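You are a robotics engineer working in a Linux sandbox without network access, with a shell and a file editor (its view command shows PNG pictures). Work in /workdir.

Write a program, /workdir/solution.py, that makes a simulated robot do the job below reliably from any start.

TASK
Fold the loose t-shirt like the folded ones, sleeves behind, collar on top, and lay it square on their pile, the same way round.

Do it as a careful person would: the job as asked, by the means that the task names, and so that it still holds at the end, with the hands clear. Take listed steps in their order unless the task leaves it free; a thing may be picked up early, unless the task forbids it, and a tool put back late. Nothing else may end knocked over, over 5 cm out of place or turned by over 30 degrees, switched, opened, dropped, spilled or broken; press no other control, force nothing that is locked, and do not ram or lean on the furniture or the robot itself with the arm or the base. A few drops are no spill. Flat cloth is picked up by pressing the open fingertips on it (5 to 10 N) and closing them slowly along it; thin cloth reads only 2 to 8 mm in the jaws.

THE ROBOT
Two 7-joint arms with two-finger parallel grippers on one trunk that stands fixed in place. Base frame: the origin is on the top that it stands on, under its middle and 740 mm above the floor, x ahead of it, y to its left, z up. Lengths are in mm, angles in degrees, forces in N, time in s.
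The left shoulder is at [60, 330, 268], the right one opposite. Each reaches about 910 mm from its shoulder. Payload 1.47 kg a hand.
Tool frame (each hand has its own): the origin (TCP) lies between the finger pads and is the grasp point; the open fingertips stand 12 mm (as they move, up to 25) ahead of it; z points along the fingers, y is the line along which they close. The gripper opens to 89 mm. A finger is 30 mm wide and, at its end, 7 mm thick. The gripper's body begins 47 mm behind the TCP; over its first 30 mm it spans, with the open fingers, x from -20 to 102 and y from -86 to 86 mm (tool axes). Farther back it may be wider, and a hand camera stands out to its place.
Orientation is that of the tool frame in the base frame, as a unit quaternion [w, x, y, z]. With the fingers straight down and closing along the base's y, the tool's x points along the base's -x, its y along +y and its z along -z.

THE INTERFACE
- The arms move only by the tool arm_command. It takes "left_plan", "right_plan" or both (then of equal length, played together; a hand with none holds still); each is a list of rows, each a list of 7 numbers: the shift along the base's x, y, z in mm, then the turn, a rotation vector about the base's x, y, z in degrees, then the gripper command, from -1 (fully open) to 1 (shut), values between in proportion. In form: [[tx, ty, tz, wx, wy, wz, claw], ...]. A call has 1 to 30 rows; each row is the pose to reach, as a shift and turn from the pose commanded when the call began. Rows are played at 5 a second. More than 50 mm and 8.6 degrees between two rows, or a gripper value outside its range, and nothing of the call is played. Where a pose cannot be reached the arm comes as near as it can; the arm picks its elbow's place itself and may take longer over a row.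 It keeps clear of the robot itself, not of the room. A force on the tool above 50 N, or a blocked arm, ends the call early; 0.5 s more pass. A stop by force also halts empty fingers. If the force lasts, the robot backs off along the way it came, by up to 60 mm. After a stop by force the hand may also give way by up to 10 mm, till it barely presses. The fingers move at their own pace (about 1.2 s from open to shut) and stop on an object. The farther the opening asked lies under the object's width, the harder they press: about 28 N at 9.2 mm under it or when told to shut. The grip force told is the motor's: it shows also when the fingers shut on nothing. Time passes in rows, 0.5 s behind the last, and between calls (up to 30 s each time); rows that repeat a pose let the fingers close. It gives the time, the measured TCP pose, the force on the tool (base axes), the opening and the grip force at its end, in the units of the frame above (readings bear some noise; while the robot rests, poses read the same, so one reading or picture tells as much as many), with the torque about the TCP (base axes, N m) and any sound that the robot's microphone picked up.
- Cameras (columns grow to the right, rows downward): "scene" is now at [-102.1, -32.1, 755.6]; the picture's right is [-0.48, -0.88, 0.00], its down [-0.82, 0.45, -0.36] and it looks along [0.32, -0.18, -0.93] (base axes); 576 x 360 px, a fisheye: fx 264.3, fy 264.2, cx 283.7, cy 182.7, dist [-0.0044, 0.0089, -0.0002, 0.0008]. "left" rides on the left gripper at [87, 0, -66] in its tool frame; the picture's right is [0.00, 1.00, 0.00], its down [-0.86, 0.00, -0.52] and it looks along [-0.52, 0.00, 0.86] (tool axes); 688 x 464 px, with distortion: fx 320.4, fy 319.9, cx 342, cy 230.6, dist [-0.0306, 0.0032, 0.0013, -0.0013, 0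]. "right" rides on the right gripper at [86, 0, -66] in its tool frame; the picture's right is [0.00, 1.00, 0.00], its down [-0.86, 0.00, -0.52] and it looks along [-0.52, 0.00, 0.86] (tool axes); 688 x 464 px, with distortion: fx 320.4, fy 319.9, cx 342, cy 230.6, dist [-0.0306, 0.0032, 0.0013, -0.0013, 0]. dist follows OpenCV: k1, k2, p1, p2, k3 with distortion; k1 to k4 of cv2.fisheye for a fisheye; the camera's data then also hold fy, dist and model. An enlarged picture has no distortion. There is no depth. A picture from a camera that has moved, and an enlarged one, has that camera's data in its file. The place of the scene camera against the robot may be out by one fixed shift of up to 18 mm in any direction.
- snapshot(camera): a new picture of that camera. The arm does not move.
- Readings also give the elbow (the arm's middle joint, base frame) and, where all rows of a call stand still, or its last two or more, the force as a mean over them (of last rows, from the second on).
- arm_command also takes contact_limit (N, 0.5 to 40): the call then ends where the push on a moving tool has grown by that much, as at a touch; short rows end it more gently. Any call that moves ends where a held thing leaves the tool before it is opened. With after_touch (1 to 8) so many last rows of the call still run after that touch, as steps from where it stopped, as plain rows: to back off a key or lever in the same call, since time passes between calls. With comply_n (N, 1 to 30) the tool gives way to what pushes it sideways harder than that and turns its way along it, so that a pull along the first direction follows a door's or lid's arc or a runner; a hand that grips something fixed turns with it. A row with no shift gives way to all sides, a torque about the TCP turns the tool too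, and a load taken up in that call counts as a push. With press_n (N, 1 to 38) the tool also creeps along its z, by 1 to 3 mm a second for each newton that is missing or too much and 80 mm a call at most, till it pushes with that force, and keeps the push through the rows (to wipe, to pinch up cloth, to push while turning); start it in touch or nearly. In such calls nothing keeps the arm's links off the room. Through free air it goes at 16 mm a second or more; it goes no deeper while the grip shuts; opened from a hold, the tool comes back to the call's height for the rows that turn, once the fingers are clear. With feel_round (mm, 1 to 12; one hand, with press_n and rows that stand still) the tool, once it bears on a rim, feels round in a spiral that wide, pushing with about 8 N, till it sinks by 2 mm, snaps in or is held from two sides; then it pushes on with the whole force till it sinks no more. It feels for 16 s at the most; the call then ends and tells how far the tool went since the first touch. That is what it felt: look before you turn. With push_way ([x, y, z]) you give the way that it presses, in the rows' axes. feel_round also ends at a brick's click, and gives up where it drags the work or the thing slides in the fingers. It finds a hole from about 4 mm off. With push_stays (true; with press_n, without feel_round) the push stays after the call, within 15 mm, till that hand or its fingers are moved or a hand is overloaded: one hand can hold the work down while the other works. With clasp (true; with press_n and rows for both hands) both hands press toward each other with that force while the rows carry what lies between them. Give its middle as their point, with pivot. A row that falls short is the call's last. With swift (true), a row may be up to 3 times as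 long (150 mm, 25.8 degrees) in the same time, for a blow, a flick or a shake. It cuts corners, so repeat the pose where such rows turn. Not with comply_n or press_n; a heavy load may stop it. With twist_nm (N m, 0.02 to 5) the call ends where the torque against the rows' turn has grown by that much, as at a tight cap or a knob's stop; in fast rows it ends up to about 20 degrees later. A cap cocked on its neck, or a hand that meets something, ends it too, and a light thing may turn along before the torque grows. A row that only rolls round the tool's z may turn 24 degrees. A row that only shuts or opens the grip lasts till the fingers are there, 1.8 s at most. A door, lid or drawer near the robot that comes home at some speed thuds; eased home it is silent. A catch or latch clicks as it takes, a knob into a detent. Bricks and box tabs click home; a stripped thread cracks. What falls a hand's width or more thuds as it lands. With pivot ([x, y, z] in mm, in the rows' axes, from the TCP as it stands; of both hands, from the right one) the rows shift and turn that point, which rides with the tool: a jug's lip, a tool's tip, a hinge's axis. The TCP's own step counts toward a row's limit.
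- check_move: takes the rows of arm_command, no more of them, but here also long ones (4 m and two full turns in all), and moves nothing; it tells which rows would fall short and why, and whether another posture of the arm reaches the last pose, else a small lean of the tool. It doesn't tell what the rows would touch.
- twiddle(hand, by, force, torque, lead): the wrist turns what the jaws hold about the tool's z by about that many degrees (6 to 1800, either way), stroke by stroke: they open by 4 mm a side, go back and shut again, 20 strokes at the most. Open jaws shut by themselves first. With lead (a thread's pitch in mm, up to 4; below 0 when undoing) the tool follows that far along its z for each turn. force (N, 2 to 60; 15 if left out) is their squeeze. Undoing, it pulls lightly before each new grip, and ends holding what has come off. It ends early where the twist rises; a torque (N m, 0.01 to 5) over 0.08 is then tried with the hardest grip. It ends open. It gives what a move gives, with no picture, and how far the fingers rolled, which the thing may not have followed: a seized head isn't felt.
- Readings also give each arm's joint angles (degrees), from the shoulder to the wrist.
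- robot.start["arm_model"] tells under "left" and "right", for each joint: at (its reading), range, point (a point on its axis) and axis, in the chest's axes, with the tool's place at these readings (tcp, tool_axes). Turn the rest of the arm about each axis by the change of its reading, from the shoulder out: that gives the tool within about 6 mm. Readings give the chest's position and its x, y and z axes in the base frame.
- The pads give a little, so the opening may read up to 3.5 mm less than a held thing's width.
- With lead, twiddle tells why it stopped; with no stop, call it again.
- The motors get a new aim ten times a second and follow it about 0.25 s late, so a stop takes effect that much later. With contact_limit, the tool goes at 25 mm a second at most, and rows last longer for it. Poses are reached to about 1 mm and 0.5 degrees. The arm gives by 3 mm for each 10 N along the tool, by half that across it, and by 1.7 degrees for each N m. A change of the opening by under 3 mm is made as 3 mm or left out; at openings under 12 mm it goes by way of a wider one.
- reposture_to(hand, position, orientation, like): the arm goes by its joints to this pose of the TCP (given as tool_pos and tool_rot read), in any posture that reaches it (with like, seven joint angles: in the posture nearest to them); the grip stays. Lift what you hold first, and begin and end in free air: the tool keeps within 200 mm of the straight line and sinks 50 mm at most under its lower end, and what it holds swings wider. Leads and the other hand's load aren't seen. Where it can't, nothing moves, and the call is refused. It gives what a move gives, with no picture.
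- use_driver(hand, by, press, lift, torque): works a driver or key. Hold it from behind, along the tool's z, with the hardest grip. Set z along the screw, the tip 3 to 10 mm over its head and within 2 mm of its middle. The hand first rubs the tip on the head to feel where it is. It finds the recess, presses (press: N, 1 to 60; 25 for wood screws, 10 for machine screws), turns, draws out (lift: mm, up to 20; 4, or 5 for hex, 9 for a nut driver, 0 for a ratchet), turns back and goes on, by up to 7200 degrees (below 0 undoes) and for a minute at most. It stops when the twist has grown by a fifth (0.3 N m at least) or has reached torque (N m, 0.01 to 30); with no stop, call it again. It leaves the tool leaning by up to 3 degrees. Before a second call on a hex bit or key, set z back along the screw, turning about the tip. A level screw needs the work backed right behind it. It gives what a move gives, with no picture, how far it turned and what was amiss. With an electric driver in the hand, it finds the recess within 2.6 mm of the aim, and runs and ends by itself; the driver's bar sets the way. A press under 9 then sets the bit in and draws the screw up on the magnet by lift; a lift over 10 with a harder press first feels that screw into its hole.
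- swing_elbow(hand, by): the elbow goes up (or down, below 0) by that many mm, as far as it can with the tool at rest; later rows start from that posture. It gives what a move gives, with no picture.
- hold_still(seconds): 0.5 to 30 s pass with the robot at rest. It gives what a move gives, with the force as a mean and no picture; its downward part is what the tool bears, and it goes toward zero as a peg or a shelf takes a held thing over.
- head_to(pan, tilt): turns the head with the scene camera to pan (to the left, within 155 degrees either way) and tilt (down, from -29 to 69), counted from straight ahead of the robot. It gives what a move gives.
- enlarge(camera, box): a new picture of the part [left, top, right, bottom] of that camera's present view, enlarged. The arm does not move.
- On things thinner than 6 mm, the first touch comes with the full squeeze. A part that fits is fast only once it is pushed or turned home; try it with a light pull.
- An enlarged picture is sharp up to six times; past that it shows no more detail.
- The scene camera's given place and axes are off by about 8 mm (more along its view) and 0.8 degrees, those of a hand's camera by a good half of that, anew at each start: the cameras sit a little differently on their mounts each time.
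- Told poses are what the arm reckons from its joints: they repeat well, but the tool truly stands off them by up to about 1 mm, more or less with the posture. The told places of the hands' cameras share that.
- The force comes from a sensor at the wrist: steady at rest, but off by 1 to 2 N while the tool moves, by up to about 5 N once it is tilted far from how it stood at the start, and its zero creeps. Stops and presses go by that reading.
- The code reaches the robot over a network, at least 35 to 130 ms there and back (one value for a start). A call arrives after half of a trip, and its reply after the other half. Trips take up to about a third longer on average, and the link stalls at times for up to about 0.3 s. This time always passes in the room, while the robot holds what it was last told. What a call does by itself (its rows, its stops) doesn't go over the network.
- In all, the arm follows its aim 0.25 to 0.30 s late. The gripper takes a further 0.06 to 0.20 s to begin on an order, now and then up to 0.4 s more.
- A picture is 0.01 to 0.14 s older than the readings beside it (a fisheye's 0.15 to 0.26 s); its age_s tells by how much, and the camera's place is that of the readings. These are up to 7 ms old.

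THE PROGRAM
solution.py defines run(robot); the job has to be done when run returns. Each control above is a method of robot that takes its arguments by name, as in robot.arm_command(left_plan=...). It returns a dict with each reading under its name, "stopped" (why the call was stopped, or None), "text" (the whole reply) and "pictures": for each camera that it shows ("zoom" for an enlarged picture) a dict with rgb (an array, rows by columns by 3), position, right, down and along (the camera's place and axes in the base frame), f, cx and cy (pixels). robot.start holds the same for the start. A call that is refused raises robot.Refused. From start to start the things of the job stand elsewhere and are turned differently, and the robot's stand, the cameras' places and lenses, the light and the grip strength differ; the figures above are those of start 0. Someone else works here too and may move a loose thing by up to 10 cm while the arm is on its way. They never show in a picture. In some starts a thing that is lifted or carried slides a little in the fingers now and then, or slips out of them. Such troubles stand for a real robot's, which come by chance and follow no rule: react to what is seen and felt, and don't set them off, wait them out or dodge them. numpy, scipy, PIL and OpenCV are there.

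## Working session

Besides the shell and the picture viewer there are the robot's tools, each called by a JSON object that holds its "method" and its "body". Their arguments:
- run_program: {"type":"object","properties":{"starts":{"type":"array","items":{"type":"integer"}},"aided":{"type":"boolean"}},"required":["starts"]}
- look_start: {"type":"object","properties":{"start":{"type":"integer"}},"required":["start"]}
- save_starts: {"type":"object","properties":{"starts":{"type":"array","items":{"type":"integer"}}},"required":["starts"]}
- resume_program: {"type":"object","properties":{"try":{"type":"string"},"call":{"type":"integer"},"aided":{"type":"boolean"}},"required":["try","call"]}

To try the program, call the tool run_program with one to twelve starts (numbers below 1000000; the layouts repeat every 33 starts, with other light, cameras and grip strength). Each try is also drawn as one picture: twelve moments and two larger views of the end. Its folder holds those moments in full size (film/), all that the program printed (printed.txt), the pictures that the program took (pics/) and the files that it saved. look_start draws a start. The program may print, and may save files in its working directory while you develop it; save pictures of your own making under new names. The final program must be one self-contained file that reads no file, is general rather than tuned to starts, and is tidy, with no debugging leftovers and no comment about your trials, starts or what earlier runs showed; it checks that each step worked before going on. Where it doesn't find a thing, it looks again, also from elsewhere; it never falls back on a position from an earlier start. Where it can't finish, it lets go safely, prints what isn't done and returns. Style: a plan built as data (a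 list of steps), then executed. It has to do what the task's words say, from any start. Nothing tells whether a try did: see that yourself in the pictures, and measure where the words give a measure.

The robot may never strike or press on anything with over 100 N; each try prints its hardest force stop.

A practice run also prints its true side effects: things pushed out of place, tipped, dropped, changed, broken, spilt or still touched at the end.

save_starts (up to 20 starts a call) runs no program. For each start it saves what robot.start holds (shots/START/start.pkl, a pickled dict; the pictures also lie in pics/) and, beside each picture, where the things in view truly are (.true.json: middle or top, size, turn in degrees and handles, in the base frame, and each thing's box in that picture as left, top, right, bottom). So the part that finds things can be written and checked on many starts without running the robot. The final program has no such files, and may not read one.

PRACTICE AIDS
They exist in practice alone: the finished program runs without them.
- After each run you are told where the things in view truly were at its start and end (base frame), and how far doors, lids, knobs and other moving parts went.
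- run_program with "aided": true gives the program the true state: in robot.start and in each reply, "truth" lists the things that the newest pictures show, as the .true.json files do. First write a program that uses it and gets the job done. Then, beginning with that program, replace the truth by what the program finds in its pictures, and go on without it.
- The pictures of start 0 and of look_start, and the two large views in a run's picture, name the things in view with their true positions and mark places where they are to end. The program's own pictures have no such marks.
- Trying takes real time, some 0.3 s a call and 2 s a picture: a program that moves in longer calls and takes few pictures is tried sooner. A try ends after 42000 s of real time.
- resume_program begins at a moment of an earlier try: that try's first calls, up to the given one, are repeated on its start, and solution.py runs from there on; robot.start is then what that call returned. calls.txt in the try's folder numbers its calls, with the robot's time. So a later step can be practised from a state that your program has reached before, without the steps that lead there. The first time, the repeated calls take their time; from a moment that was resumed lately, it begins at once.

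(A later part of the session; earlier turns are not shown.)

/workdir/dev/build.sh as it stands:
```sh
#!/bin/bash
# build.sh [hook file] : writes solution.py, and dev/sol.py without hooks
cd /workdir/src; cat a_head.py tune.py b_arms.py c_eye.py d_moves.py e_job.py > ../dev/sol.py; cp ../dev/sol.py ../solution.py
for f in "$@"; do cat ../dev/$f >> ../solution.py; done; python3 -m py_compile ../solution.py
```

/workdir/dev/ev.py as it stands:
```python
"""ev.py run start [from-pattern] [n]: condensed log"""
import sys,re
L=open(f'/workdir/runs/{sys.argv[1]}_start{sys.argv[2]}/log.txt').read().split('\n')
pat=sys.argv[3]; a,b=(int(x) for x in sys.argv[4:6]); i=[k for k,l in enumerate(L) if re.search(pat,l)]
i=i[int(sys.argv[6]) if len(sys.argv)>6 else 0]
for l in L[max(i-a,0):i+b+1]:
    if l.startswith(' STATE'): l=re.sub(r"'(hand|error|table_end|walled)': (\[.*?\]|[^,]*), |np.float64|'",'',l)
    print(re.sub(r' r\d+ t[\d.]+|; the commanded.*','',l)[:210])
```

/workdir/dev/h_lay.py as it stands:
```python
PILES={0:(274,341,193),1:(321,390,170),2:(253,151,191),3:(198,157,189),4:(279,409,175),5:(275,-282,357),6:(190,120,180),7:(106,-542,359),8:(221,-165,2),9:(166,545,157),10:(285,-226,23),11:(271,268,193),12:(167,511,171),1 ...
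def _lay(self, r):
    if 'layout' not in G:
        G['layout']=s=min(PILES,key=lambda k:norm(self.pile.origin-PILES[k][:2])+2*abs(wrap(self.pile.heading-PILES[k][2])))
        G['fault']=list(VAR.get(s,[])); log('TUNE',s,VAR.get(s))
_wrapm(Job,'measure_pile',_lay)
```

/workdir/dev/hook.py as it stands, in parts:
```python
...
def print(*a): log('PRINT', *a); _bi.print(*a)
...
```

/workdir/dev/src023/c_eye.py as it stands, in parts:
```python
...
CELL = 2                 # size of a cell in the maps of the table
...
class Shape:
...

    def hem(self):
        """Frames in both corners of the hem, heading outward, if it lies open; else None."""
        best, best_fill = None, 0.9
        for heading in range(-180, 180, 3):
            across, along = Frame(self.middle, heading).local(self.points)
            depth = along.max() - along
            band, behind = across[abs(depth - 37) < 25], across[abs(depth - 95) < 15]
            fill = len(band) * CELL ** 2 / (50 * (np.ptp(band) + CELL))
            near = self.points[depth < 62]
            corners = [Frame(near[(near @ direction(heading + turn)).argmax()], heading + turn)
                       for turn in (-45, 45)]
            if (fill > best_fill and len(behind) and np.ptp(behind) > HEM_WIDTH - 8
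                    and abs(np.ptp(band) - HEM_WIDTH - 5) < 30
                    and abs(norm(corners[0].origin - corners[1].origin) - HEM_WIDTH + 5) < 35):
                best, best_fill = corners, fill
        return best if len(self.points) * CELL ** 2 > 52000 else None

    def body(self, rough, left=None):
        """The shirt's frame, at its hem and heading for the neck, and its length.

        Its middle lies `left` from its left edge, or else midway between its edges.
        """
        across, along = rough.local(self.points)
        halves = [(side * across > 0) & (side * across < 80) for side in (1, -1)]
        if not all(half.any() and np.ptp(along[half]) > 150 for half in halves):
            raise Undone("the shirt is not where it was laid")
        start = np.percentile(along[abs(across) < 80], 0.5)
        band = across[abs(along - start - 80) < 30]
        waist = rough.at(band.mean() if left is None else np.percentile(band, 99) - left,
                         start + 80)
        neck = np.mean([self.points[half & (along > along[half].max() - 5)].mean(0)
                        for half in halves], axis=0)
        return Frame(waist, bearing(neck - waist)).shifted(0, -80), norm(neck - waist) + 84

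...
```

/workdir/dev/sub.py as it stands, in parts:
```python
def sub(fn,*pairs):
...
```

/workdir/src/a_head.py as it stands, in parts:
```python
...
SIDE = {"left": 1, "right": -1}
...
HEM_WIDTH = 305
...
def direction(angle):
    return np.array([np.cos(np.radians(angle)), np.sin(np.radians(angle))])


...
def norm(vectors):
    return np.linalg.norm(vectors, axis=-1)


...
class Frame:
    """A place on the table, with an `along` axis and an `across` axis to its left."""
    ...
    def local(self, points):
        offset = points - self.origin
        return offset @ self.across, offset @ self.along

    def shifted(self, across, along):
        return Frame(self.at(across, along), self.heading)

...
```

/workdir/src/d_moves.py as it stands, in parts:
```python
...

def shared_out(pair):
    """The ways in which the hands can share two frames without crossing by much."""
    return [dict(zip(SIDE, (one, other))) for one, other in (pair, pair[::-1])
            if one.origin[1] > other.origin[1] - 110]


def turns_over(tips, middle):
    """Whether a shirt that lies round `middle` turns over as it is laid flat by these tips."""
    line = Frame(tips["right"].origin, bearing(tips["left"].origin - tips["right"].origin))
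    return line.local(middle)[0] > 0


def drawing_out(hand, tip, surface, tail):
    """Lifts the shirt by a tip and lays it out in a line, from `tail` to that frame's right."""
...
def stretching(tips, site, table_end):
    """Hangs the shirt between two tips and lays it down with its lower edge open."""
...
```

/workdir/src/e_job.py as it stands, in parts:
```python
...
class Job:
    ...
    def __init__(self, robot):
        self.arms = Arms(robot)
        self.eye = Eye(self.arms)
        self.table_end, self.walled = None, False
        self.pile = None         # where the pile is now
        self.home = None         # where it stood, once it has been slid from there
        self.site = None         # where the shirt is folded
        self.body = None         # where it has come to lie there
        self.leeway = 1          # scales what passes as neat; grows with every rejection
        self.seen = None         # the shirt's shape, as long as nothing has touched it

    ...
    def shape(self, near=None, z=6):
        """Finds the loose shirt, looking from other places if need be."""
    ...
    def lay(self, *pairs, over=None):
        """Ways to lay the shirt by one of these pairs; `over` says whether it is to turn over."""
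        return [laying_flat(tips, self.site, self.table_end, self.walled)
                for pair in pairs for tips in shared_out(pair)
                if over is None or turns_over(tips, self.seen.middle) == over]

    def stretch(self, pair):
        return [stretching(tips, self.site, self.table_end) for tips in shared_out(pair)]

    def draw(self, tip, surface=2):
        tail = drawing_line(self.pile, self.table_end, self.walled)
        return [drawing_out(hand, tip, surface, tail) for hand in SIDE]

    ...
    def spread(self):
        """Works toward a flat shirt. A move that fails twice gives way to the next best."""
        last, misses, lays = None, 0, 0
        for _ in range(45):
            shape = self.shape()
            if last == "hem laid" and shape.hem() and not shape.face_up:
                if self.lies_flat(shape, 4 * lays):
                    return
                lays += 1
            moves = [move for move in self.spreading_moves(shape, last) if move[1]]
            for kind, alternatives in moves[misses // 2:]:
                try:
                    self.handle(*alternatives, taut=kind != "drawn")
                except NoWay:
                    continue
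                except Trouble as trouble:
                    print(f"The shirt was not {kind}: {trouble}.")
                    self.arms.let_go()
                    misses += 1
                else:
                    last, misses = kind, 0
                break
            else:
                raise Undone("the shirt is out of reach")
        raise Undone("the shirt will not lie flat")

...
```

View /workdir/view/a.png

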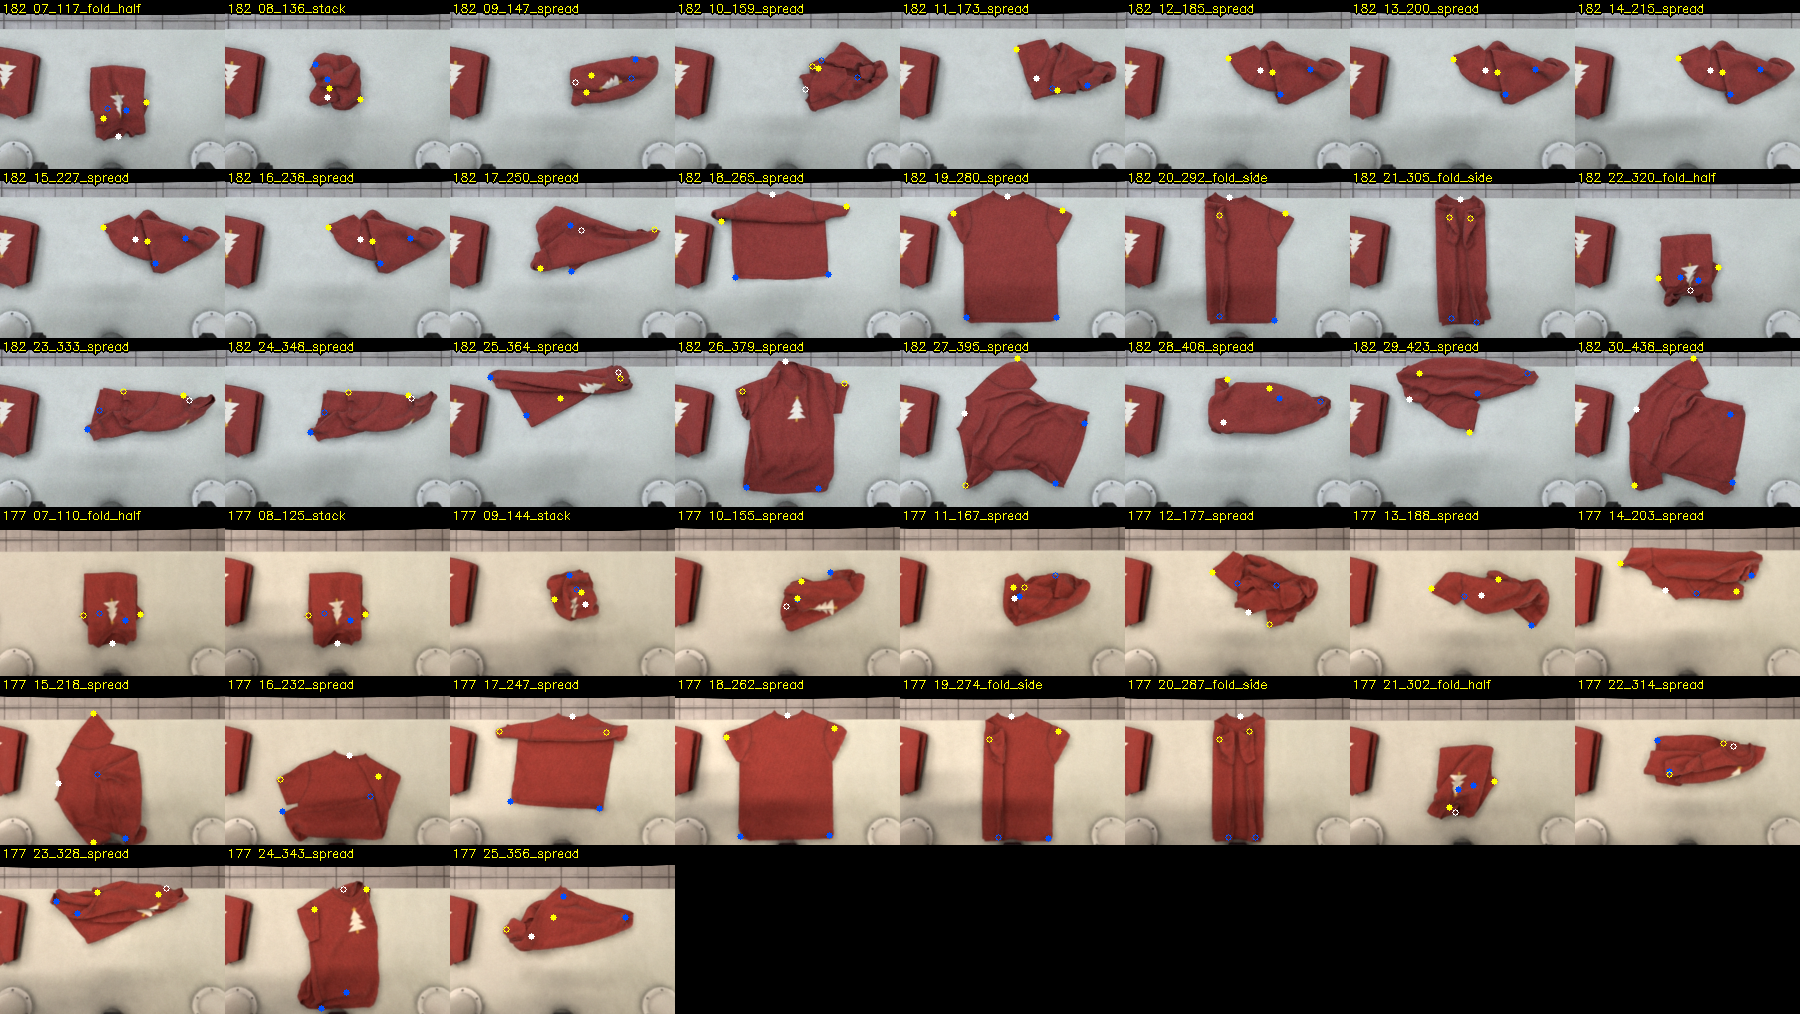

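```bash
cd /workdir/dev; grep -h -B2 "caught no cloth" ../runs/02[23]_start*/log.txt | grep '#' | sed 's/ r[0-9]* t[0-9.]*//; s/ q\[[^]]*\]//g'; grep -B5 "SHAPE m21 " ../runs/023_start177/log.txt | grep '  #' | sed 's/ r[0-9]* t[0-9.]*//; s/ q\[[^]]*\]//g'; cat hems.py
```

```text
  #114 arm_ r[247,135,26] F[-0.2,-0.9,4.8] g44.8 
  #115 arm_ l[421,236,31] F[0.4,-0.4,3.2] g0.0 r[248,137,27] F[1.5,0.7,6.3] g4.8 
  #141 arm_ l[386,513,30] F[-0.1,0.5,8.3] g46.0 
  #142 arm_ l[386,513,28] F[1.2,0.5,3.1] g0.0 
  #208 arm_ r[370,-343,24] F[-2.4,-1.2,8.8] g45.6 
  #209 arm_ l[404,10,27] F[-1.5,-0.1,7.8] g3.5 r[370,-344,24] F[-0.6,0.1,12.1] g0.0 
  #222 arm_ r[372,-340,23] F[-2.2,-0.8,8.9] g45.6 
  #223 arm_ r[373,-340,25] F[-1.8,-1.5,13.3] g1.1 
  #233 arm_ r[370,-342,24] F[-0.5,1.0,5.8] g45.1 
  #234 arm_ r[370,-343,25] F[-2.0,-1.2,8.5] g1.1 
  #341 arm_ r[393,-329,24] F[-1.9,-1.2,8.7] g45.6 
  #342 arm_ l[298,67,27] F[-0.9,1.3,10.7] g5.1 r[393,-329,25] F[-1.6,-1.1,11.8] g1.6 
  #153 arm_ l[374,513,26] F[1.3,2.9,5.3] g44.8 
  #154 arm_ l[373,512,24] F[0.6,0.0,1.5] g0.0 
  #298 arm_ l[182,79,178] F[0.2,0.0,0.0] g20.3 r[177,-87,177] F[-0.2,-0.5,0.0] g19.6 
  #299 repo r[340,-420,325] F[0.3,-0.2,-0.2] g19.6 
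  #300 repo l[209,0,470] F[0.7,0.3,0.1] g20.3 
  #301 arm_ l[209,0,470] F[0.8,0.4,0.1] g88.9 
import sys; from rl import *
def cands(self):
    out=[]
    for heading in range(-180, 180, 3):
        across, along = Frame(self.middle, heading).local(self.points)
        depth = along - along.min()
        band, behind = across[abs(depth - 37) < 25], across[abs(depth - 95) < 15]
        fill = len(band) * CELL ** 2 / (50 * (np.ptp(band) + CELL))
        near = self.points[depth < 62]
        corners = [near[(near @ direction(heading + turn)).argmin()] for turn in (-45, 45)]
        out.append((fill,heading,np.ptp(band),np.ptp(behind) if len(behind) else 0,norm(corners[0]-corners[1]),np.array(corners)))
    return out
for f in sorted(glob.glob(f'/workdir/runs/{sys.argv[1]}_start*/m*_spread.png')):
    p=re.sub(r'_\d+_spread.png','.pkl',f)
    try: S,t=pk(p)
    except Exception: continue
    C=[c for c in cands(S) if c[0]>.82 and 240<c[4]<345 and 240<c[2]<350]
    if not C or not t: continue
    c=max(C,key=lambda c:c[0]); H=np.array(t['own_corners'])[:2,:2]; e=min(norm(c[5]-H).max(),norm(c[5][::-1]-H).max()); h=S.hem()
    if h and e<35 and len(sys.argv)<3: continue
    print(p[14:-4],'fill %.2f head %d band %.0f behind %.0f span %.0f'%c[:5],'err %.0f'%e,'area',len(S.points)*4//1000,'now',bool(h))
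```

```bash
cd /workdir/dev; python3 hems.py '02[123]'; python3 ev.py 023 177 "SHAPE m21 " 9 0 | sed 's/ q\[[^]]*\]//g' | head -6
```

```text
021_start102/m02 fill 0.85 head -144 band 294 behind 264 span 279 err 133 area 46 now False
021_start105/m02 fill 0.86 head -138 band 278 behind 252 span 260 err 144 area 42 now False
021_start106/m02 fill 0.89 head 3 band 342 behind 446 span 298 err 138 area 61 now False
021_start107/m02 fill 0.82 head -156 band 274 behind 359 span 245 err 87 area 40 now False
021_start117/m02 fill 0.84 head -153 band 266 behind 297 span 251 err 145 area 44 now False
021_start128/m02 fill 0.84 head -147 band 278 behind 275 span 271 err 125 area 44 now False
021_start99/m02 fill 0.89 head -144 band 274 behind 275 span 255 err 139 area 45 now False
022_start134/m03 fill 0.85 head -81 band 266 behind 247 span 242 err 345 area 56 now False
022_start134/m11 fill 0.98 head -81 band 321 behind 321 span 311 err 45 area 131 now True
022_start134/m12 fill 0.97 head 3 band 323 behind 322 span 314 err 38 area 130 now True
022_start134/m13 fill 0.98 head -84 band 321 behind 319 span 303 err 45 area 131 now True
022_start134/m14 fill 0.98 head -3 band 319 behind 316 span 302 err 35 area 128 now True
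022_start134/m15 fill 0.98 head -81 band 325 behind 319 span 308 err 43 area 134 now True
022_start134/m16 fill 0.98 head 3 band 317 behind 315 span 302 err 36 area 129 now True
022_start134/m18 fill 0.98 head 3 band 319 behind 317 span 304 err 36 area 130 now True
022_start134/m19 fill 0.98 head -81 band 325 behind 320 span 318 err 44 area 133 now True
022_start134/m21 fill 0.97 head -84 band 328 behind 322 span 310 err 44 area 131 now True
022_start134/m22 fill 0.96 head 3 band 327 behind 321 span 318 err 44 area 128 now True
022_start134/m23 fill 0.97 head -84 band 328 behind 324 span 314 err 44 area 132 now True
022_start134/m24 fill 0.97 head 3 band 323 behind 322 span 316 err 45 area 129 now True
022_start134/m25 fill 0.97 head -84 band 326 behind 320 span 315 err 45 area 130 now True
022_start134/m26 fill 0.97 head -3 band 321 behind 322 span 302 err 42 area 128 now True
022_start134/m27 fill 0.97 head -81 band 320 behind 317 span 309 err 47 area 130 now True
022_start134/m28 fill 0.98 head 3 band 313 behind 312 span 286 err 38 area 126 now True
022_start134/m29 fill 0.94 head -81 band 318 behind 317 span 275 err 55 area 133 now True
022_start134/m30 fill 0.94 head -9 band 287 behind 299 span 249 err 52 area 116 now False
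022_start137/m02 fill 0.87 head -138 band 273 behind 265 span 244 err 110 area 43 now False
022_start141/m04 fill 0.82 head -171 band 324 behind 415 span 316 err 284 area 55 now False
022_start141/m12 fill 0.98 head -84 band 326 behind 325 span 317 err 45 area 129 now True
022_start141/m13 fill 0.97 head 3 band 322 behind 321 span 310 err 44 area 127 now True
022_start141/m14 fill 0.98 head -87 band 326 behind 324 span 312 err 54 area 128 now True
022_start141/m15 fill 0.97 head 3 band 327 behind 322 span 310 err 55 area 125 now True
022_start141/m16 fill 0.98 head -87 band 325 behind 322 span 306 err 60 area 127 now True
022_start141/m17 fill 0.97 head 3 band 327 behind 321 span 310 err 61 area 125 now True
022_start141/m18 fill 0.98 head -87 band 328 behind 325 span 311 err 58 area 130 now True
022_start141/m19 fill 0.98 head 3 band 321 behind 317 span 310 err 56 area 126 now True
022_start141/m20 fill 0.98 head -84 band 319 behind 319 span 301 err 46 area 131 now True
022_start141/m21 fill 0.99 head 3 band 319 behind 315 span 307 err 46 area 127 now True
022_start141/m22 fill 0.98 head -84 band 319 behind 317 span 301 err 44 area 132 now True
022_start141/m23 fill 0.98 head 3 band 313 behind 313 span 296 err 44 area 126 now True
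022_start141/m24 fill 0.95 head -84 band 324 behind 324 span 288 err 55 area 129 now True
022_start141/m25 fill 0.98 head 3 band 321 behind 319 span 309 err 54 area 123 now True
022_start141/m26 fill 0.96 head -84 band 322 behind 327 span 300 err 56 area 129 now True
022_start141/m27 fill 0.97 head -3 band 322 behind 316 span 309 err 52 area 121 now True
022_start141/m28 fill 0.98 head 84 band 316 behind 314 span 305 err 51 area 128 now True
022_start141/m29 fill 0.98 head 3 band 321 behind 315 span 312 err 45 area 126 now True
022_start142/m06 fill 0.94 head -6 band 293 behind 305 span 280 err 442 area 103 now True
022_start142/m07 fill 0.97 head -6 band 303 behind 325 span 298 err 430 area 111 now True
022_start142/m08 fill 0.91 head -93 band 325 behind 375 span 296 err 387 area 127 now True
022_start142/m09 fill 0.91 head -93 band 325 behind 375 span 292 err 389 area 127 now True
022_start142/m11 fill 0.86 head 6 band 295 behind 360 span 292 err 137 area 60 now False
022_start142/m13 fill 0.98 head 3 band 324 behind 319 span 324 err 54 area 120 now True
022_start142/m14 fill 0.98 head 81 band 310 behind 300 span 308 err 53 area 105 now True
022_start142/m15 fill 0.98 head 3 band 325 behind 322 span 314 err 53 area 121 now True
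022_start142/m16 fill 0.98 head 84 band 316 behind 312 span 311 err 61 area 121 now True
022_start142/m17 fill 0.99 head 3 band 319 behind 324 span 313 err 59 area 117 now True
022_start142/m18 fill 0.98 head 87 band 318 behind 314 span 313 err 63 area 123 now True
022_start142/m19 fill 0.98 head 3 band 320 behind 320 span 312 err 62 area 115 now True
022_start142/m20 fill 0.99 head 87 band 314 behind 309 span 309 err 62 area 120 now True
022_start142/m21 fill 0.99 head 3 band 320 behind 316 span 317 err 61 area 117 now True
022_start142/m22 fill 0.98 head 84 band 304 behind 300 span 300 err 59 area 118 now True
022_start142/m23 fill 0.99 head 3 band 318 behind 320 span 311 err 56 area 116 now True
022_start142/m24 fill 0.98 head 84 band 313 behind 307 span 307 err 58 area 123 now True
022_start142/m25 fill 0.99 head 3 band 319 behind 324 span 308 err 62 area 118 now True
022_start142/m26 fill 0.95 head 81 band 304 behind 301 span 294 err 56 area 123 now True
022_start142/m27 fill 0.98 head 3 band 325 behind 323 span 317 err 47 area 120 now True
022_start142/m28 fill 0.98 head 75 band 305 behind 305 span 295 err 38 area 129 now True
022_start142/m29 fill 0.96 head -78 band 334 behind 352 span 311 err 281 area 121 now True
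022_start142/m30 fill 0.96 head -78 band 334 behind 352 span 311 err 282 area 121 now True
022_start142/m31 fill 0.96 head 3 band 322 behind 319 span 310 err 39 area 120 now True
022_start142/m32 fill 0.96 head 3 band 320 behind 318 span 306 err 40 area 120 now True
022_start142/m33 fill 0.96 head 3 band 324 behind 318 span 308 err 41 area 120 now True
022_start143/m08 fill 0.87 head 150 band 288 behind 330 span 291 err 334 area 117 now False
022_start143/m10 fill 0.84 head 18 band 305 behind 436 span 306 err 240 area 70 now False
022_start143/m11 fill 0.86 head -72 band 269 behind 283 span 257 err 18 area 122 now False
022_start144/m13 fill 0.84 head 6 band 329 behind 415 span 320 err 281 area 57 now False
022_start144/m14 fill 0.93 head 33 band 278 behind 238 span 272 err 358 area 57 now False
022_start144/m21 fill 0.92 head 27 band 299 behind 308 span 290 err 367 area 53 now True
022_start146/m02 fill 0.89 head -144 band 301 behind 305 span 274 err 157 area 47 now False
022_start146/m07 fill 0.87 head -162 band 349 behind 435 span 314 err 259 area 45 now False
022_start146/m08 fill 0.86 head 36 band 260 behind 210 span 244 err 432 area 46 now False
022_start146/m19 fill 0.98 head -84 band 324 behind 322 span 310 err 43 area 130 now True
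022_start146/m21 fill 0.98 head -84 band 326 behind 321 span 305 err 44 area 130 now True
022_start146/m22 fill 0.98 head -3 band 320 behind 318 span 306 err 37 area 129 now True
022_start148/m10 fill 0.95 head -66 band 264 behind 242 span 246 err 422 area 72 now False
022_start148/m11 fill 0.98 head 165 band 251 behind 248 span 246 err 62 area 101 now False
022_start148/m14 fill 0.96 head -6 band 306 behind 294 span 281 err 60 area 108 now True
022_start148/m15 fill 0.95 head 3 band 317 behind 311 span 296 err 66 area 110 now True
022_start148/m16 fill 0.94 head -81 band 297 behind 299 span 274 err 262 area 76 now True
022_start148/m17 fill 0.92 head 3 band 320 behind 328 span 300 err 250 area 96 now True
022_start148/m18 fill 0.94 head -171 band 286 behind 283 span 279 err 39 area 126 now False
022_start148/m21 fill 0.89 head 162 band 294 behind 351 span 285 err 159 area 71 now False
022_start149/m02 fill 0.82 head -153 band 254 behind 323 span 252 err 142 area 42 now False
022_start149/m10 fill 0.88 head 24 band 277 behind 375 span 280 err 287 area 72 now False
022_start149/m11 fill 0.87 head 84 band 280 behind 335 span 282 err 358 area 114 now False
022_start151/m02 fill 0.87 head -147 band 260 behind 295 span 245 err 138 area 45 now False
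022_start151/m03 fill 0.83 head -9 band 302 behind 350 span 247 err 34 area 58 now False
022_start151/m09 fill 0.84 head -168 band 290 behind 422 span 274 err 275 area 58 now False
022_start151/m17 fill 0.97 head 81 band 324 behind 326 span 306 err 37 area 140 now True
022_start152/m11 fill 0.94 head -81 band 257 behind 234 span 250 err 125 area 38 now False
022_start152/m14 fill 0.93 head 81 band 334 behind 385 span 324 err 350 area 78 now True
022_start152/m17 fill 0.84 head 15 band 292 behind 390 span 286 err 264 area 68 now False
022_start152/m18 fill 0.84 head 72 band 276 behind 342 span 278 err 411 area 129 now False
022_start154/m15 fill 0.89 head 72 band 288 behind 277 span 284 err 223 area 68 now False
022_start154/m16 fill 0.92 head 87 band 298 behind 286 span 269 err 67 area 105 now True
022_start154/m17 fill 0.95 head -3 band 326 behind 314 span 298 err 65 area 105 now True
022_start154/m28 fill 0.95 head -78 band 320 behind 323 span 276 err 36 area 130 now True
022_start154/m34 fill 0.98 head 84 band 306 behind 290 span 290 err 14 area 129 now False
023_start167/m03 fill 0.94 head 15 band 338 behind 336 span 325 err 157 area 51 now False
023_start167/m04 fill 0.87 head 159 band 336 behind 332 span 318 err 161 area 52 now False
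023_start167/m06 fill 0.83 head -99 band 249 behind 219 span 240 err 200 area 59 now False
023_start167/m07 fill 0.97 head -3 band 298 behind 310 span 279 err 38 area 83 now True
023_start167/m12 fill 0.88 head 165 band 299 behind 334 span 298 err 394 area 60 now False
023_start167/m14 fill 0.90 head 24 band 276 behind 371 span 258 err 390 area 53 now False
023_start174/m04 fill 0.92 head 168 band 346 behind 315 span 304 err 75 area 48 now False
023_start174/m05 fill 0.88 head -15 band 301 behind 372 span 292 err 256 area 80 now False
023_start175/m05 fill 0.89 head 81 band 301 behind 296 span 260 err 190 area 58 now False
023_start175/m06 fill 0.87 head -81 band 266 behind 311 span 270 err 354 area 98 now False
023_start175/m08 fill 0.93 head -36 band 345 behind 286 span 342 err 346 area 59 now False
023_start175/m09 fill 0.86 head -144 band 275 behind 325 span 277 err 371 area 105 now False
023_start175/m10 fill 0.84 head 15 band 321 behind 364 span 315 err 204 area 42 now False
023_start175/m12 fill 0.89 head 156 band 284 behind 249 span 278 err 19 area 92 now False
023_start175/m14 fill 0.84 head 18 band 339 behind 438 span 315 err 237 area 70 now False
023_start176/m05 fill 0.90 head 171 band 316 behind 328 span 292 err 282 area 64 now False
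023_start176/m06 fill 0.84 head 150 band 297 behind 331 span 298 err 317 area 85 now False
023_start176/m08 fill 0.86 head -24 band 309 behind 287 span 292 err 259 area 43 now False
023_start176/m09 fill 0.84 head -87 band 276 behind 340 span 273 err 362 area 120 now False
023_start176/m12 fill 0.98 head -84 band 286 behind 291 span 269 err 44 area 112 now False
023_start176/m14 fill 0.86 head 18 band 289 behind 355 span 293 err 259 area 82 now False
023_start176/m15 fill 0.90 head -69 band 284 behind 296 span 261 err 16 area 131 now False
023_start177/m02 fill 0.89 head -144 band 284 behind 284 span 243 err 148 area 45 now False
023_start177/m10 fill 0.87 head -168 band 285 behind 287 span 263 err 104 area 34 now False
023_start177/m11 fill 0.93 head -180 band 290 behind 276 span 278 err 111 area 37 now False
023_start177/m12 fill 0.93 head 159 band 336 behind 350 span 302 err 135 area 51 now False
023_start177/m14 fill 0.89 head -3 band 312 behind 465 span 302 err 155 area 60 now False
023_start177/m15 fill 0.95 head 96 band 336 behind 401 span 298 err 150 area 94 now True
023_start177/m16 fill 0.92 head 3 band 336 behind 361 span 292 err 142 area 95 now True
023_start177/m24 fill 0.94 head -3 band 268 behind 262 span 242 err 95 area 96 now False
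023_start177/m25 fill 0.94 head 159 band 304 behind 315 span 263 err 38 area 58 now False
023_start179/m02 fill 0.89 head -147 band 307 behind 327 span 264 err 148 area 48 now False
023_start179/m08 fill 0.93 head 27 band 294 behind 229 span 287 err 298 area 45 now False
023_start181/m08 fill 0.83 head 18 band 332 behind 313 span 315 err 153 area 49 now False
023_start181/m09 fill 0.84 head -117 band 263 behind 235 span 253 err 292 area 56 now False
023_start181/m10 fill 0.83 head -18 band 325 behind 398 span 321 err 258 area 79 now False
023_start181/m17 fill 0.87 head 36 band 275 behind 240 span 271 err 380 area 53 now False
023_start182/m02 fill 0.85 head 168 band 338 behind 323 span 274 err 277 area 47 now False
023_start182/m09 fill 0.98 head -171 band 301 behind 284 span 283 err 206 area 35 now False
023_start182/m10 fill 0.93 head 21 band 291 behind 277 span 276 err 169 area 39 now False
023_start182/m11 fill 0.95 head 12 band 298 behind 283 span 278 err 92 area 42 now False
023_start182/m12 fill 0.96 head 27 band 250 behind 257 span 244 err 112 area 45 now False
023_start182/m13 fill 0.96 head 27 band 249 behind 257 span 245 err 110 area 45 now False
023_start182/m14 fill 0.96 head 27 band 250 behind 256 span 243 err 109 area 45 now False
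023_start182/m15 fill 0.95 head 27 band 250 behind 257 span 248 err 112 area 45 now False
023_start182/m16 fill 0.95 head 27 band 250 behind 259 span 242 err 111 area 45 now False
023_start182/m27 fill 0.98 head 72 band 269 behind 261 span 262 err 38 area 121 now False
023_start182/m29 fill 0.91 head -33 band 320 behind 289 span 315 err 280 area 67 now False
023_start182/m30 fill 0.97 head 81 band 309 behind 297 span 299 err 48 area 124 now True
023_start184/m02 fill 0.88 head 168 band 345 behind 317 span 299 err 276 area 44 now False
023_start184/m08 fill 0.82 head -168 band 325 behind 449 span 304 err 305 area 50 now False
023_start184/m10 fill 0.95 head 3 band 298 behind 297 span 276 err 40 area 123 now True
023_start184/m11 fill 0.98 head -78 band 272 behind 274 span 256 err 36 area 129 now False
023_start184/m13 fill 0.87 head 21 band 280 behind 395 span 282 err 259 area 65 now False
023_start185/m11 fill 0.89 head 147 band 262 behind 308 span 246 err 220 area 41 now False
023_start185/m12 fill 0.92 head 165 band 325 behind 314 span 277 err 234 area 42 now False
023_start185/m13 fill 0.87 head 168 band 345 behind 338 span 319 err 287 area 56 now False
023_start185/m15 fill 0.83 head 63 band 285 behind 332 span 282 err 282 area 84 now False
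023_start185/m17 fill 0.85 head -75 band 254 behind 257 span 246 err 417 area 79 now False
023_start185/m19 fill 0.97 head 3 band 313 behind 304 span 306 err 49 area 130 now True
023_start187/m15 fill 0.91 head 24 band 303 behind 323 span 264 err 207 area 47 now False
023_start187/m18 fill 0.88 head 3 band 287 behind 397 span 258 err 148 area 40 now False
023_start187/m19 fill 0.91 head 3 band 324 behind 278 span 285 err 284 area 37 now False
023_start187/m21 fill 0.83 head 9 band 279 behind 390 span 276 err 167 area 57 now False
023_start187/m23 fill 0.96 head -3 band 318 behind 310 span 314 err 52 area 115 now True
  #294 arm_ l[439,69,24] F[0.2,0.7,3.3] g66.5 r[434,-91,23] F[0.0,-0.5,2.8] g66.5 
  #295 arm_ l[439,68,23] F[-0.2,1.2,5.2] g66.5 r[435,-91,22] F[-0.9,-0.5,6.0] g66.8 
  #296 arm_ l[441,65,28] F[-3.1,-0.4,13.8] g6.3 r[437,-89,28] F[-2.2,-0.5,14.2] g4.9 
  #297 arm_ l[182,79,117] F[0.1,-0.6,-0.3] g20.3 r[178,-87,117] F[0.3,-0.4,-0.2] g19.6 
  #298 arm_ l[182,79,178] F[0.2,0.0,0.0] g20.3 r[177,-87,177] F[-0.2,-0.5,0.0] g19.6 
 plan shape look cost 1.1 l:pc0.0,swnan,k[217, 0, 446, 0, 19, 0]
```

```bash
cd /workdir/dev; cat > t.py <<'E'
from sub import sub
sub('src/c_eye.py',
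('    def hem(self):','    def body(','''    def hem(self):
        """Frames in both corners of the hem, heading outward, if it lies open; else None."""
        area = len(self.points) * CELL ** 2
        least = HEM_WIDTH - (50 if area > 100000 else 0)
        best, best_fill = None, 0.9
        for heading in range(-180, 180, 3):
            across, along = Frame(self.middle, heading).local(self.points)
            depth = along.max() - along
            band, behind = across[abs(depth - 37) < 25], across[abs(depth - 95) < 15]
            fill = len(band) * CELL ** 2 / (50 * (np.ptp(band) + CELL))
            near = self.points[depth < 62]
            corners = [Frame(near[(near @ direction(heading + turn)).argmax()], heading + turn)
                       for turn in (-45, 45)]
            if (fill > best_fill and len(behind) and np.ptp(behind) > least - 8
                    and least - 25 < np.ptp(band) < HEM_WIDTH + 35
                    and least - 40 < norm(corners[0].origin - corners[1].origin) < HEM_WIDTH + 30):
                best, best_fill = corners, fill
        return best if area > 52000 else None

'''))
sub('src/e_job.py',
('''        self.seen = None         # the shirt's''','''        self.inset = 0           # how much farther in a tip is pinched after a miss
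        self.seen = None         # the shirt's'''),
('for pair in pairs for tips in shared_out(pair)\n','for pair in pairs for tips in shared_out(pair, self.inset)\n'),
('''        return [stretching(tips, self.site, self.table_end) for tips in shared_out(pair)]''','''        return [stretching(tips, self.site, self.table_end)
                for tips in shared_out(pair, self.inset)]'''),
('drawing_out(hand, tip, surface, tail) for','drawing_out(hand, tip.shifted(0, -self.inset), surface, tail) for'),
('''            moves = [move for''','''            self.inset = 15 * (misses % 2)
            moves = [move for'''))
sub('src/d_moves.py',('def shared_out(pair):','def turns_over','''def shared_out(pair, inset):
    """The ways in which the hands can share two tips without crossing by much."""
    pair = [tip.shifted(0, -inset) for tip in pair]
    return [dict(zip(SIDE, (one, other))) for one, other in (pair, pair[::-1])
            if one.origin[1] > other.origin[1] - 110]


'''))
E
python3 t.py; bash build.sh; python3 hems.py '02[123]' | awk '{e=$(NF-4); a=$(NF-2); if (a>=100 && (($NF=="True" && e>100) || ($NF=="False" && e<70))) print}'
```

```text
022_start142/m06 fill 0.94 head -6 band 293 behind 305 span 280 err 442 area 103 now True
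022_start142/m07 fill 0.97 head -6 band 303 behind 325 span 298 err 430 area 111 now True
022_start142/m08 fill 0.91 head -93 band 325 behind 375 span 296 err 387 area 127 now True
022_start142/m09 fill 0.91 head -93 band 325 behind 375 span 292 err 389 area 127 now True
022_start142/m29 fill 0.96 head -78 band 334 behind 352 span 311 err 281 area 121 now True
022_start142/m30 fill 0.96 head -78 band 334 behind 352 span 311 err 282 area 121 now True
022_start143/m11 fill 0.86 head -72 band 269 behind 283 span 257 err 18 area 122 now False
```

```bash
cd /workdir/dev; ls ../runs/023_start179/film; python3 - <<'E'
import cv2,glob
im=cv2.imread('/workdir/runs/023_start179/film.png'); print(im.shape)
h=im.shape[0]; cv2.imwrite('/workdir/view/a.png',im[int(h*.58):])
E
```

```text
00_0s.png
01_25s.png
02_52s.png
03_77s.png
04_107s.png
05_135s.png
06_173s.png
07_216s.png
08_274s.png
09_342s.png
10_428s.png
11_516s.png
(1000, 1280, 3)
```

View /workdir/view/a.png

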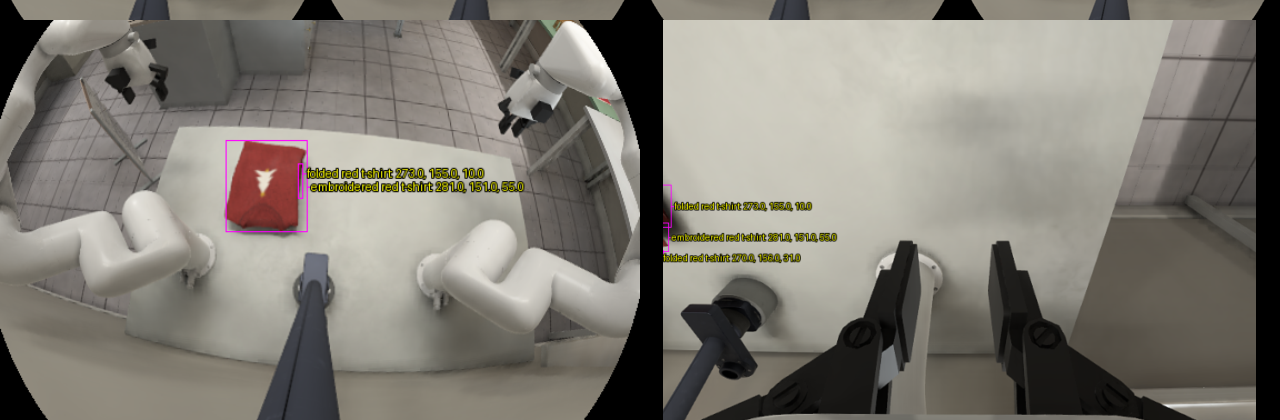

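```bash
cd /workdir/dev; cat > h_var.py <<'E'
G['limit']=9500
VAR={9:[('miss',28,0)],5:[('miss',0,-40)],30:[('carrying',12,'r'),('miss',-45,30)]}
E
bash build.sh; OMP_NUM_THREADS=1 python3 mock.py 30 5 carry off; bash build.sh hook.py h_lay.py h_fault.py h_var.py
```

```text
30 (281,512)214>(315,385)199 site(84,0) tail(370,150) carry:11/1.2/4.5
 5 (275,-282)357>(315,-345)357* site(115,0) tail(370,270) carry:6/1.2/3.0
```

{"method": "run_program", "body": {"starts": [199,202,213,222,224,225,226,229,230,207,203,228], "aided": true}}

```text
start 199: the program ran to its end; ended at 273 s after 119 calls; force stops 0; side effects: none; picture: runs/026_start199/film.png
truly, at the start (base frame, mm): embroidered red t-shirt middle [230.0, 82.0, 26.0], its own corners (two of the hem, then the upper outer ends) [[214.0, 92.0, 1.0], [236.0, 29.0, 1.0], [251.0, -10.0, 5.0], [179.0, 167.0, 1.0]], the middle of its top edge [209.0, -31.0, 1.0], 23% lying open; folded red t-shirt middle [321.0, 390.0, 31.0], turned 80.0 degrees; folded red t-shirt middle [323.0, 390.0, 10.0], turned 77.0 degrees
truly, at the end (base frame, mm): embroidered red t-shirt middle [331.0, 389.0, 56.0], its own corners (two of the hem, then the upper outer ends) [[283.0, 391.0, 50.0], [316.0, 436.0, 56.0], [275.0, 426.0, 43.0], [252.0, 359.0, 43.0]], the middle of its top edge [205.0, 408.0, 40.0], 31% lying open; folded red t-shirt middle [321.0, 390.0, 31.0], turned 80.0 degrees; folded red t-shirt middle [323.0, 390.0, 10.0], turned 77.0 degrees
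The shirt is folded and lies on the pile.

start 202: the program ran to its end; ended at 314 s after 145 calls; force stops 0; side effects: none; picture: runs/026_start202/film.png
truly, at the start (base frame, mm): embroidered red t-shirt middle [310.0, 123.0, 26.0], its own corners (two of the hem, then the upper outer ends) [[296.0, 136.0, 1.0], [304.0, 69.0, 1.0], [310.0, 28.0, 5.0], [279.0, 217.0, 1.0]], the middle of its top edge [264.0, 17.0, 1.0], 24% lying open; folded red t-shirt middle [279.0, 409.0, 31.0], turned 85.0 degrees; folded red t-shirt middle [281.0, 410.0, 10.0], turned 82.0 degrees
truly, at the end (base frame, mm): embroidered red t-shirt middle [300.0, 399.0, 57.0], its own corners (two of the hem, then the upper outer ends) [[243.0, 393.0, 56.0], [276.0, 424.0, 51.0], [233.0, 438.0, 48.0], [236.0, 345.0, 43.0]], the middle of its top edge [175.0, 388.0, 41.0], 29% lying open; folded red t-shirt middle [289.0, 403.0, 31.0], turned 89.0 degrees; folded red t-shirt middle [291.0, 402.0, 10.0], turned 86.0 degrees
The shirt is folded and lies on the pile.

start 213: the program ran to its end; ended at 345 s after 152 calls; force stops 0; side effects: none; picture: runs/026_start213/film.png
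truly, at the start (base frame, mm): embroidered red t-shirt middle [274.0, 198.0, 26.0], its own corners (two of the hem, then the upper outer ends) [[260.0, 211.0, 1.0], [268.0, 144.0, 1.0], [275.0, 103.0, 5.0], [242.0, 291.0, 1.0]], the middle of its top edge [229.0, 92.0, 1.0], 24% lying open; folded red t-shirt middle [169.0, 523.0, 31.0], turned 108.0 degrees; folded red t-shirt middle [171.0, 517.0, 10.0], turned 105.0 degrees
truly, at the end (base frame, mm): embroidered red t-shirt middle [194.0, 536.0, 55.0], its own corners (two of the hem, then the upper outer ends) [[147.0, 501.0, 54.0], [158.0, 554.0, 48.0], [117.0, 553.0, 43.0], [148.0, 444.0, 43.0]], the middle of its top edge [65.0, 532.0, 39.0], 30% lying open
The shirt is folded and lies on the pile.

start 222: the program ran to its end; ended at 293 s after 137 calls; force stops 0; side effects: none; picture: runs/026_start222/film.png
truly, at the start (base frame, mm): embroidered red t-shirt middle [303.0, 35.0, 26.0], its own corners (two of the hem, then the upper outer ends) [[286.0, 44.0, 1.0], [312.0, -18.0, 1.0], [329.0, -56.0, 5.0], [248.0, 117.0, 1.0]], the middle of its top edge [288.0, -79.0, 1.0], 24% lying open; folded red t-shirt middle [300.0, 341.0, 31.0], turned 68.0 degrees; folded red t-shirt middle [302.0, 333.0, 10.0], turned 65.0 degrees
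truly, at the end (base frame, mm): embroidered red t-shirt middle [324.0, 350.0, 57.0], its own corners (two of the hem, then the upper outer ends) [[290.0, 337.0, 56.0], [290.0, 385.0, 51.0], [259.0, 413.0, 52.0], [255.0, 325.0, 42.0]], the middle of its top edge [199.0, 368.0, 41.0], 30% lying open; folded red t-shirt middle [316.0, 353.0, 10.0], turned 77.0 degrees
The shirt is folded and lies on the pile.

start 224: the program ran to its end; ended at 295 s after 141 calls; force stops 0; side effects: none; picture: runs/026_start224/film.png
truly, at the start (base frame, mm): embroidered red t-shirt middle [221.0, -115.0, 26.0], its own corners (two of the hem, then the upper outer ends) [[203.0, -110.0, 1.0], [240.0, -165.0, 1.0], [265.0, -200.0, 5.0], [150.0, -46.0, 1.0]], the middle of its top edge [229.0, -230.0, 1.0], 24% lying open; folded red t-shirt middle [295.0, 279.0, 31.0], turned 89.0 degrees; folded red t-shirt middle [296.0, 277.0, 10.0], turned 87.0 degrees
truly, at the end (base frame, mm): embroidered red t-shirt middle [319.0, 281.0, 55.0], its own corners (two of the hem, then the upper outer ends) [[274.0, 266.0, 53.0], [273.0, 303.0, 48.0], [250.0, 321.0, 43.0], [280.0, 206.0, 49.0]], the middle of its top edge [203.0, 260.0, 26.0], 30% lying open; folded red t-shirt middle [322.0, 283.0, 10.0], turned 92.0 degrees
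The shirt is folded and lies on the pile.

start 225: the program ran to its end; ended at 306 s after 144 calls; force stops 0; side effects: none; picture: runs/026_start225/film.png
truly, at the start (base frame, mm): embroidered red t-shirt middle [245.0, -201.0, 26.0], its own corners (two of the hem, then the upper outer ends) [[227.0, -196.0, 1.0], [264.0, -251.0, 1.0], [288.0, -286.0, 5.0], [175.0, -131.0, 1.0]], the middle of its top edge [251.0, -316.0, 1.0], 24% lying open; folded red t-shirt middle [266.0, 210.0, 31.0], turned 110.0 degrees
truly, at the end (base frame, mm): embroidered red t-shirt middle [285.0, 213.0, 55.0], its own corners (two of the hem, then the upper outer ends) [[234.0, 175.0, 50.0], [242.0, 221.0, 52.0], [212.0, 223.0, 43.0], [249.0, 138.0, 53.0]], the middle of its top edge [166.0, 182.0, 40.0], 29% lying open
The shirt is folded and lies on the pile.

start 226: the program ran to its end; ended at 872 s after 371 calls; force stops 0; side effects: none; picture: runs/026_start226/film.png
truly, at the start (base frame, mm): embroidered red t-shirt middle [331.0, -175.0, 26.0], its own corners (two of the hem, then the upper outer ends) [[313.0, -170.0, 1.0], [350.0, -225.0, 1.0], [374.0, -260.0, 5.0], [261.0, -105.0, 1.0]], the middle of its top edge [338.0, -290.0, 1.0], 24% lying open; folded red t-shirt middle [233.0, 68.0, 31.0], turned 75.0 degrees; folded red t-shirt middle [235.0, 65.0, 10.0], turned 72.0 degrees
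truly, at the end (base frame, mm): embroidered red t-shirt middle [254.0, 69.0, 56.0], its own corners (two of the hem, then the upper outer ends) [[201.0, 26.0, 48.0], [222.0, 145.0, 49.0], [196.0, 141.0, 46.0], [187.0, 67.0, 43.0]], the middle of its top edge [126.0, 88.0, 36.0], 34% lying open
Setback while trying to fold the shoulders to the hem: the folded shirt does not match the pile.
The shirt is folded and lies on the pile.

start 229: the program ran to its end; ended at 315 s after 146 calls; force stops 0; side effects: none; picture: runs/026_start229/film.png
truly, at the start (base frame, mm): embroidered red t-shirt middle [332.0, -146.0, 26.0], its own corners (two of the hem, then the upper outer ends) [[317.0, -135.0, 1.0], [332.0, -200.0, 1.0], [343.0, -241.0, 5.0], [290.0, -57.0, 1.0]], the middle of its top edge [299.0, -256.0, 1.0], 24% lying open; folded red t-shirt middle [237.0, 141.0, 31.0], turned 81.0 degrees; folded red t-shirt middle [238.0, 143.0, 10.0], turned 79.0 degrees
truly, at the end (base frame, mm): embroidered red t-shirt middle [256.0, 143.0, 56.0], its own corners (two of the hem, then the upper outer ends) [[217.0, 142.0, 51.0], [213.0, 184.0, 46.0], [188.0, 196.0, 43.0], [200.0, 143.0, 50.0]], the middle of its top edge [133.0, 155.0, 39.0], 30% lying open; folded red t-shirt middle [249.0, 147.0, 31.0], turned 83.0 degrees; folded red t-shirt middle [251.0, 150.0, 10.0], turned 82.0 degrees
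The shirt is folded and lies on the pile.

start 230: the program ran to its end; ended at 312 s after 144 calls; force stops 0; side effects: none; picture: runs/026_start230/film.png
truly, at the start (base frame, mm): embroidered red t-shirt middle [225.0, -159.0, 26.0], its own corners (two of the hem, then the upper outer ends) [[211.0, -146.0, 1.0], [219.0, -213.0, 1.0], [225.0, -254.0, 5.0], [194.0, -65.0, 1.0]], the middle of its top edge [179.0, -265.0, 1.0], 24% lying open; folded red t-shirt middle [265.0, 154.0, 31.0], turned 70.0 degrees; folded red t-shirt middle [267.0, 148.0, 10.0], turned 67.0 degrees
truly, at the end (base frame, mm): embroidered red t-shirt middle [288.0, 156.0, 54.0], its own corners (two of the hem, then the upper outer ends) [[230.0, 62.0, 54.0], [254.0, 193.0, 49.0], [220.0, 173.0, 43.0], [233.0, 127.0, 43.0]], the middle of its top edge [157.0, 159.0, 36.0], 32% lying open; folded red t-shirt middle [279.0, 161.0, 10.0], turned 85.0 degrees
The shirt is folded and lies on the pile.

start 207: the program ran to its end; ended at 726 s after 321 calls; force stops 0; side effects: none; picture: runs/026_start207/film.png
truly, at the start (base frame, mm): embroidered red t-shirt middle [182.0, 151.0, 26.0], its own corners (two of the hem, then the upper outer ends) [[163.0, 155.0, 1.0], [204.0, 102.0, 1.0], [230.0, 69.0, 5.0], [107.0, 216.0, 1.0]], the middle of its top edge [196.0, 37.0, 1.0], 24% lying open; folded red t-shirt middle [166.0, 545.0, 31.0], turned 67.0 degrees; folded red t-shirt middle [168.0, 537.0, 10.0], turned 65.0 degrees
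truly, at the end (base frame, mm): embroidered red t-shirt middle [184.0, 543.0, 53.0], its own corners (two of the hem, then the upper outer ends) [[140.0, 494.0, 44.0], [174.0, 561.0, 47.0], [84.0, 649.0, 27.0], [138.0, 494.0, 46.0]], the middle of its top edge [57.0, 536.0, 23.0], 34% lying open
Setback while trying to check that it lies square: the shirt did not lie square on the pile.
The shirt is folded and lies on the pile.

start 203: the program ran to its end; ended at 849 s after 367 calls; force stops 0; side effects: none; picture: runs/026_start203/film.png
truly, at the start (base frame, mm): embroidered red t-shirt middle [197.0, 46.0, 26.0], its own corners (two of the hem, then the upper outer ends) [[215.0, 42.0, 1.0], [173.0, 94.0, 1.0], [146.0, 126.0, 5.0], [273.0, -17.0, 1.0]], the middle of its top edge [179.0, 160.0, 1.0], 24% lying open; folded red t-shirt middle [275.0, -282.0, 31.0], turned -93.0 degrees; folded red t-shirt middle [273.0, -282.0, 10.0], turned -96.0 degrees
truly, at the end (base frame, mm): embroidered red t-shirt middle [273.0, -292.0, 55.0], its own corners (two of the hem, then the upper outer ends) [[313.0, -262.0, 51.0], [300.0, -309.0, 53.0], [339.0, -310.0, 52.0], [331.0, -239.0, 44.0]], the middle of its top edge [407.0, -287.0, 40.0], 31% lying open; folded red t-shirt middle [289.0, -290.0, 31.0], turned -88.0 degrees; folded red t-shirt middle [292.0, -288.0, 10.0], turned -90.0 degrees
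Setback while trying to check that it lies square: the shirt did not lie square on the pile.
The shirt is folded and lies on the pile.

start 228: the program ran to its end; ended at 1251 s after 510 calls; force stops 0; side effects: tee pile was pushed out of place; picture: runs/026_start228/film.png
truly, at the start (base frame, mm): embroidered red t-shirt middle [338.0, 103.0, 26.0], its own corners (two of the hem, then the upper outer ends) [[320.0, 106.0, 1.0], [362.0, 55.0, 1.0], [390.0, 23.0, 5.0], [262.0, 165.0, 1.0]], the middle of its top edge [357.0, -11.0, 1.0], 24% lying open; folded red t-shirt middle [281.0, 512.0, 31.0], turned 124.0 degrees; folded red t-shirt middle [286.0, 514.0, 10.0], turned 121.0 degrees
truly, at the end (base frame, mm): embroidered red t-shirt middle [271.0, -22.0, 7.0], its own corners (two of the hem, then the upper outer ends) [[104.0, -135.0, 5.0], [102.0, 107.0, 6.0], [444.0, 83.0, 2.0], [361.0, -163.0, 13.0]], the middle of its top edge [453.0, -38.0, 3.0], 73% lying open; folded red t-shirt middle [314.0, 393.0, 31.0], turned 109.0 degrees; folded red t-shirt middle [315.0, 387.0, 10.0], turned 107.0 degrees
Setback while trying to lay the shirt on the pile: it has left the tool (self-made).
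Setback while trying to lay the shirt on the pile: the folded shirt does not match the pile.
Setback while trying to check that it lies square: the shirt did not lie square on the pile.
Setback while trying to fold the right side in: the shirt no longer lies flat.
```

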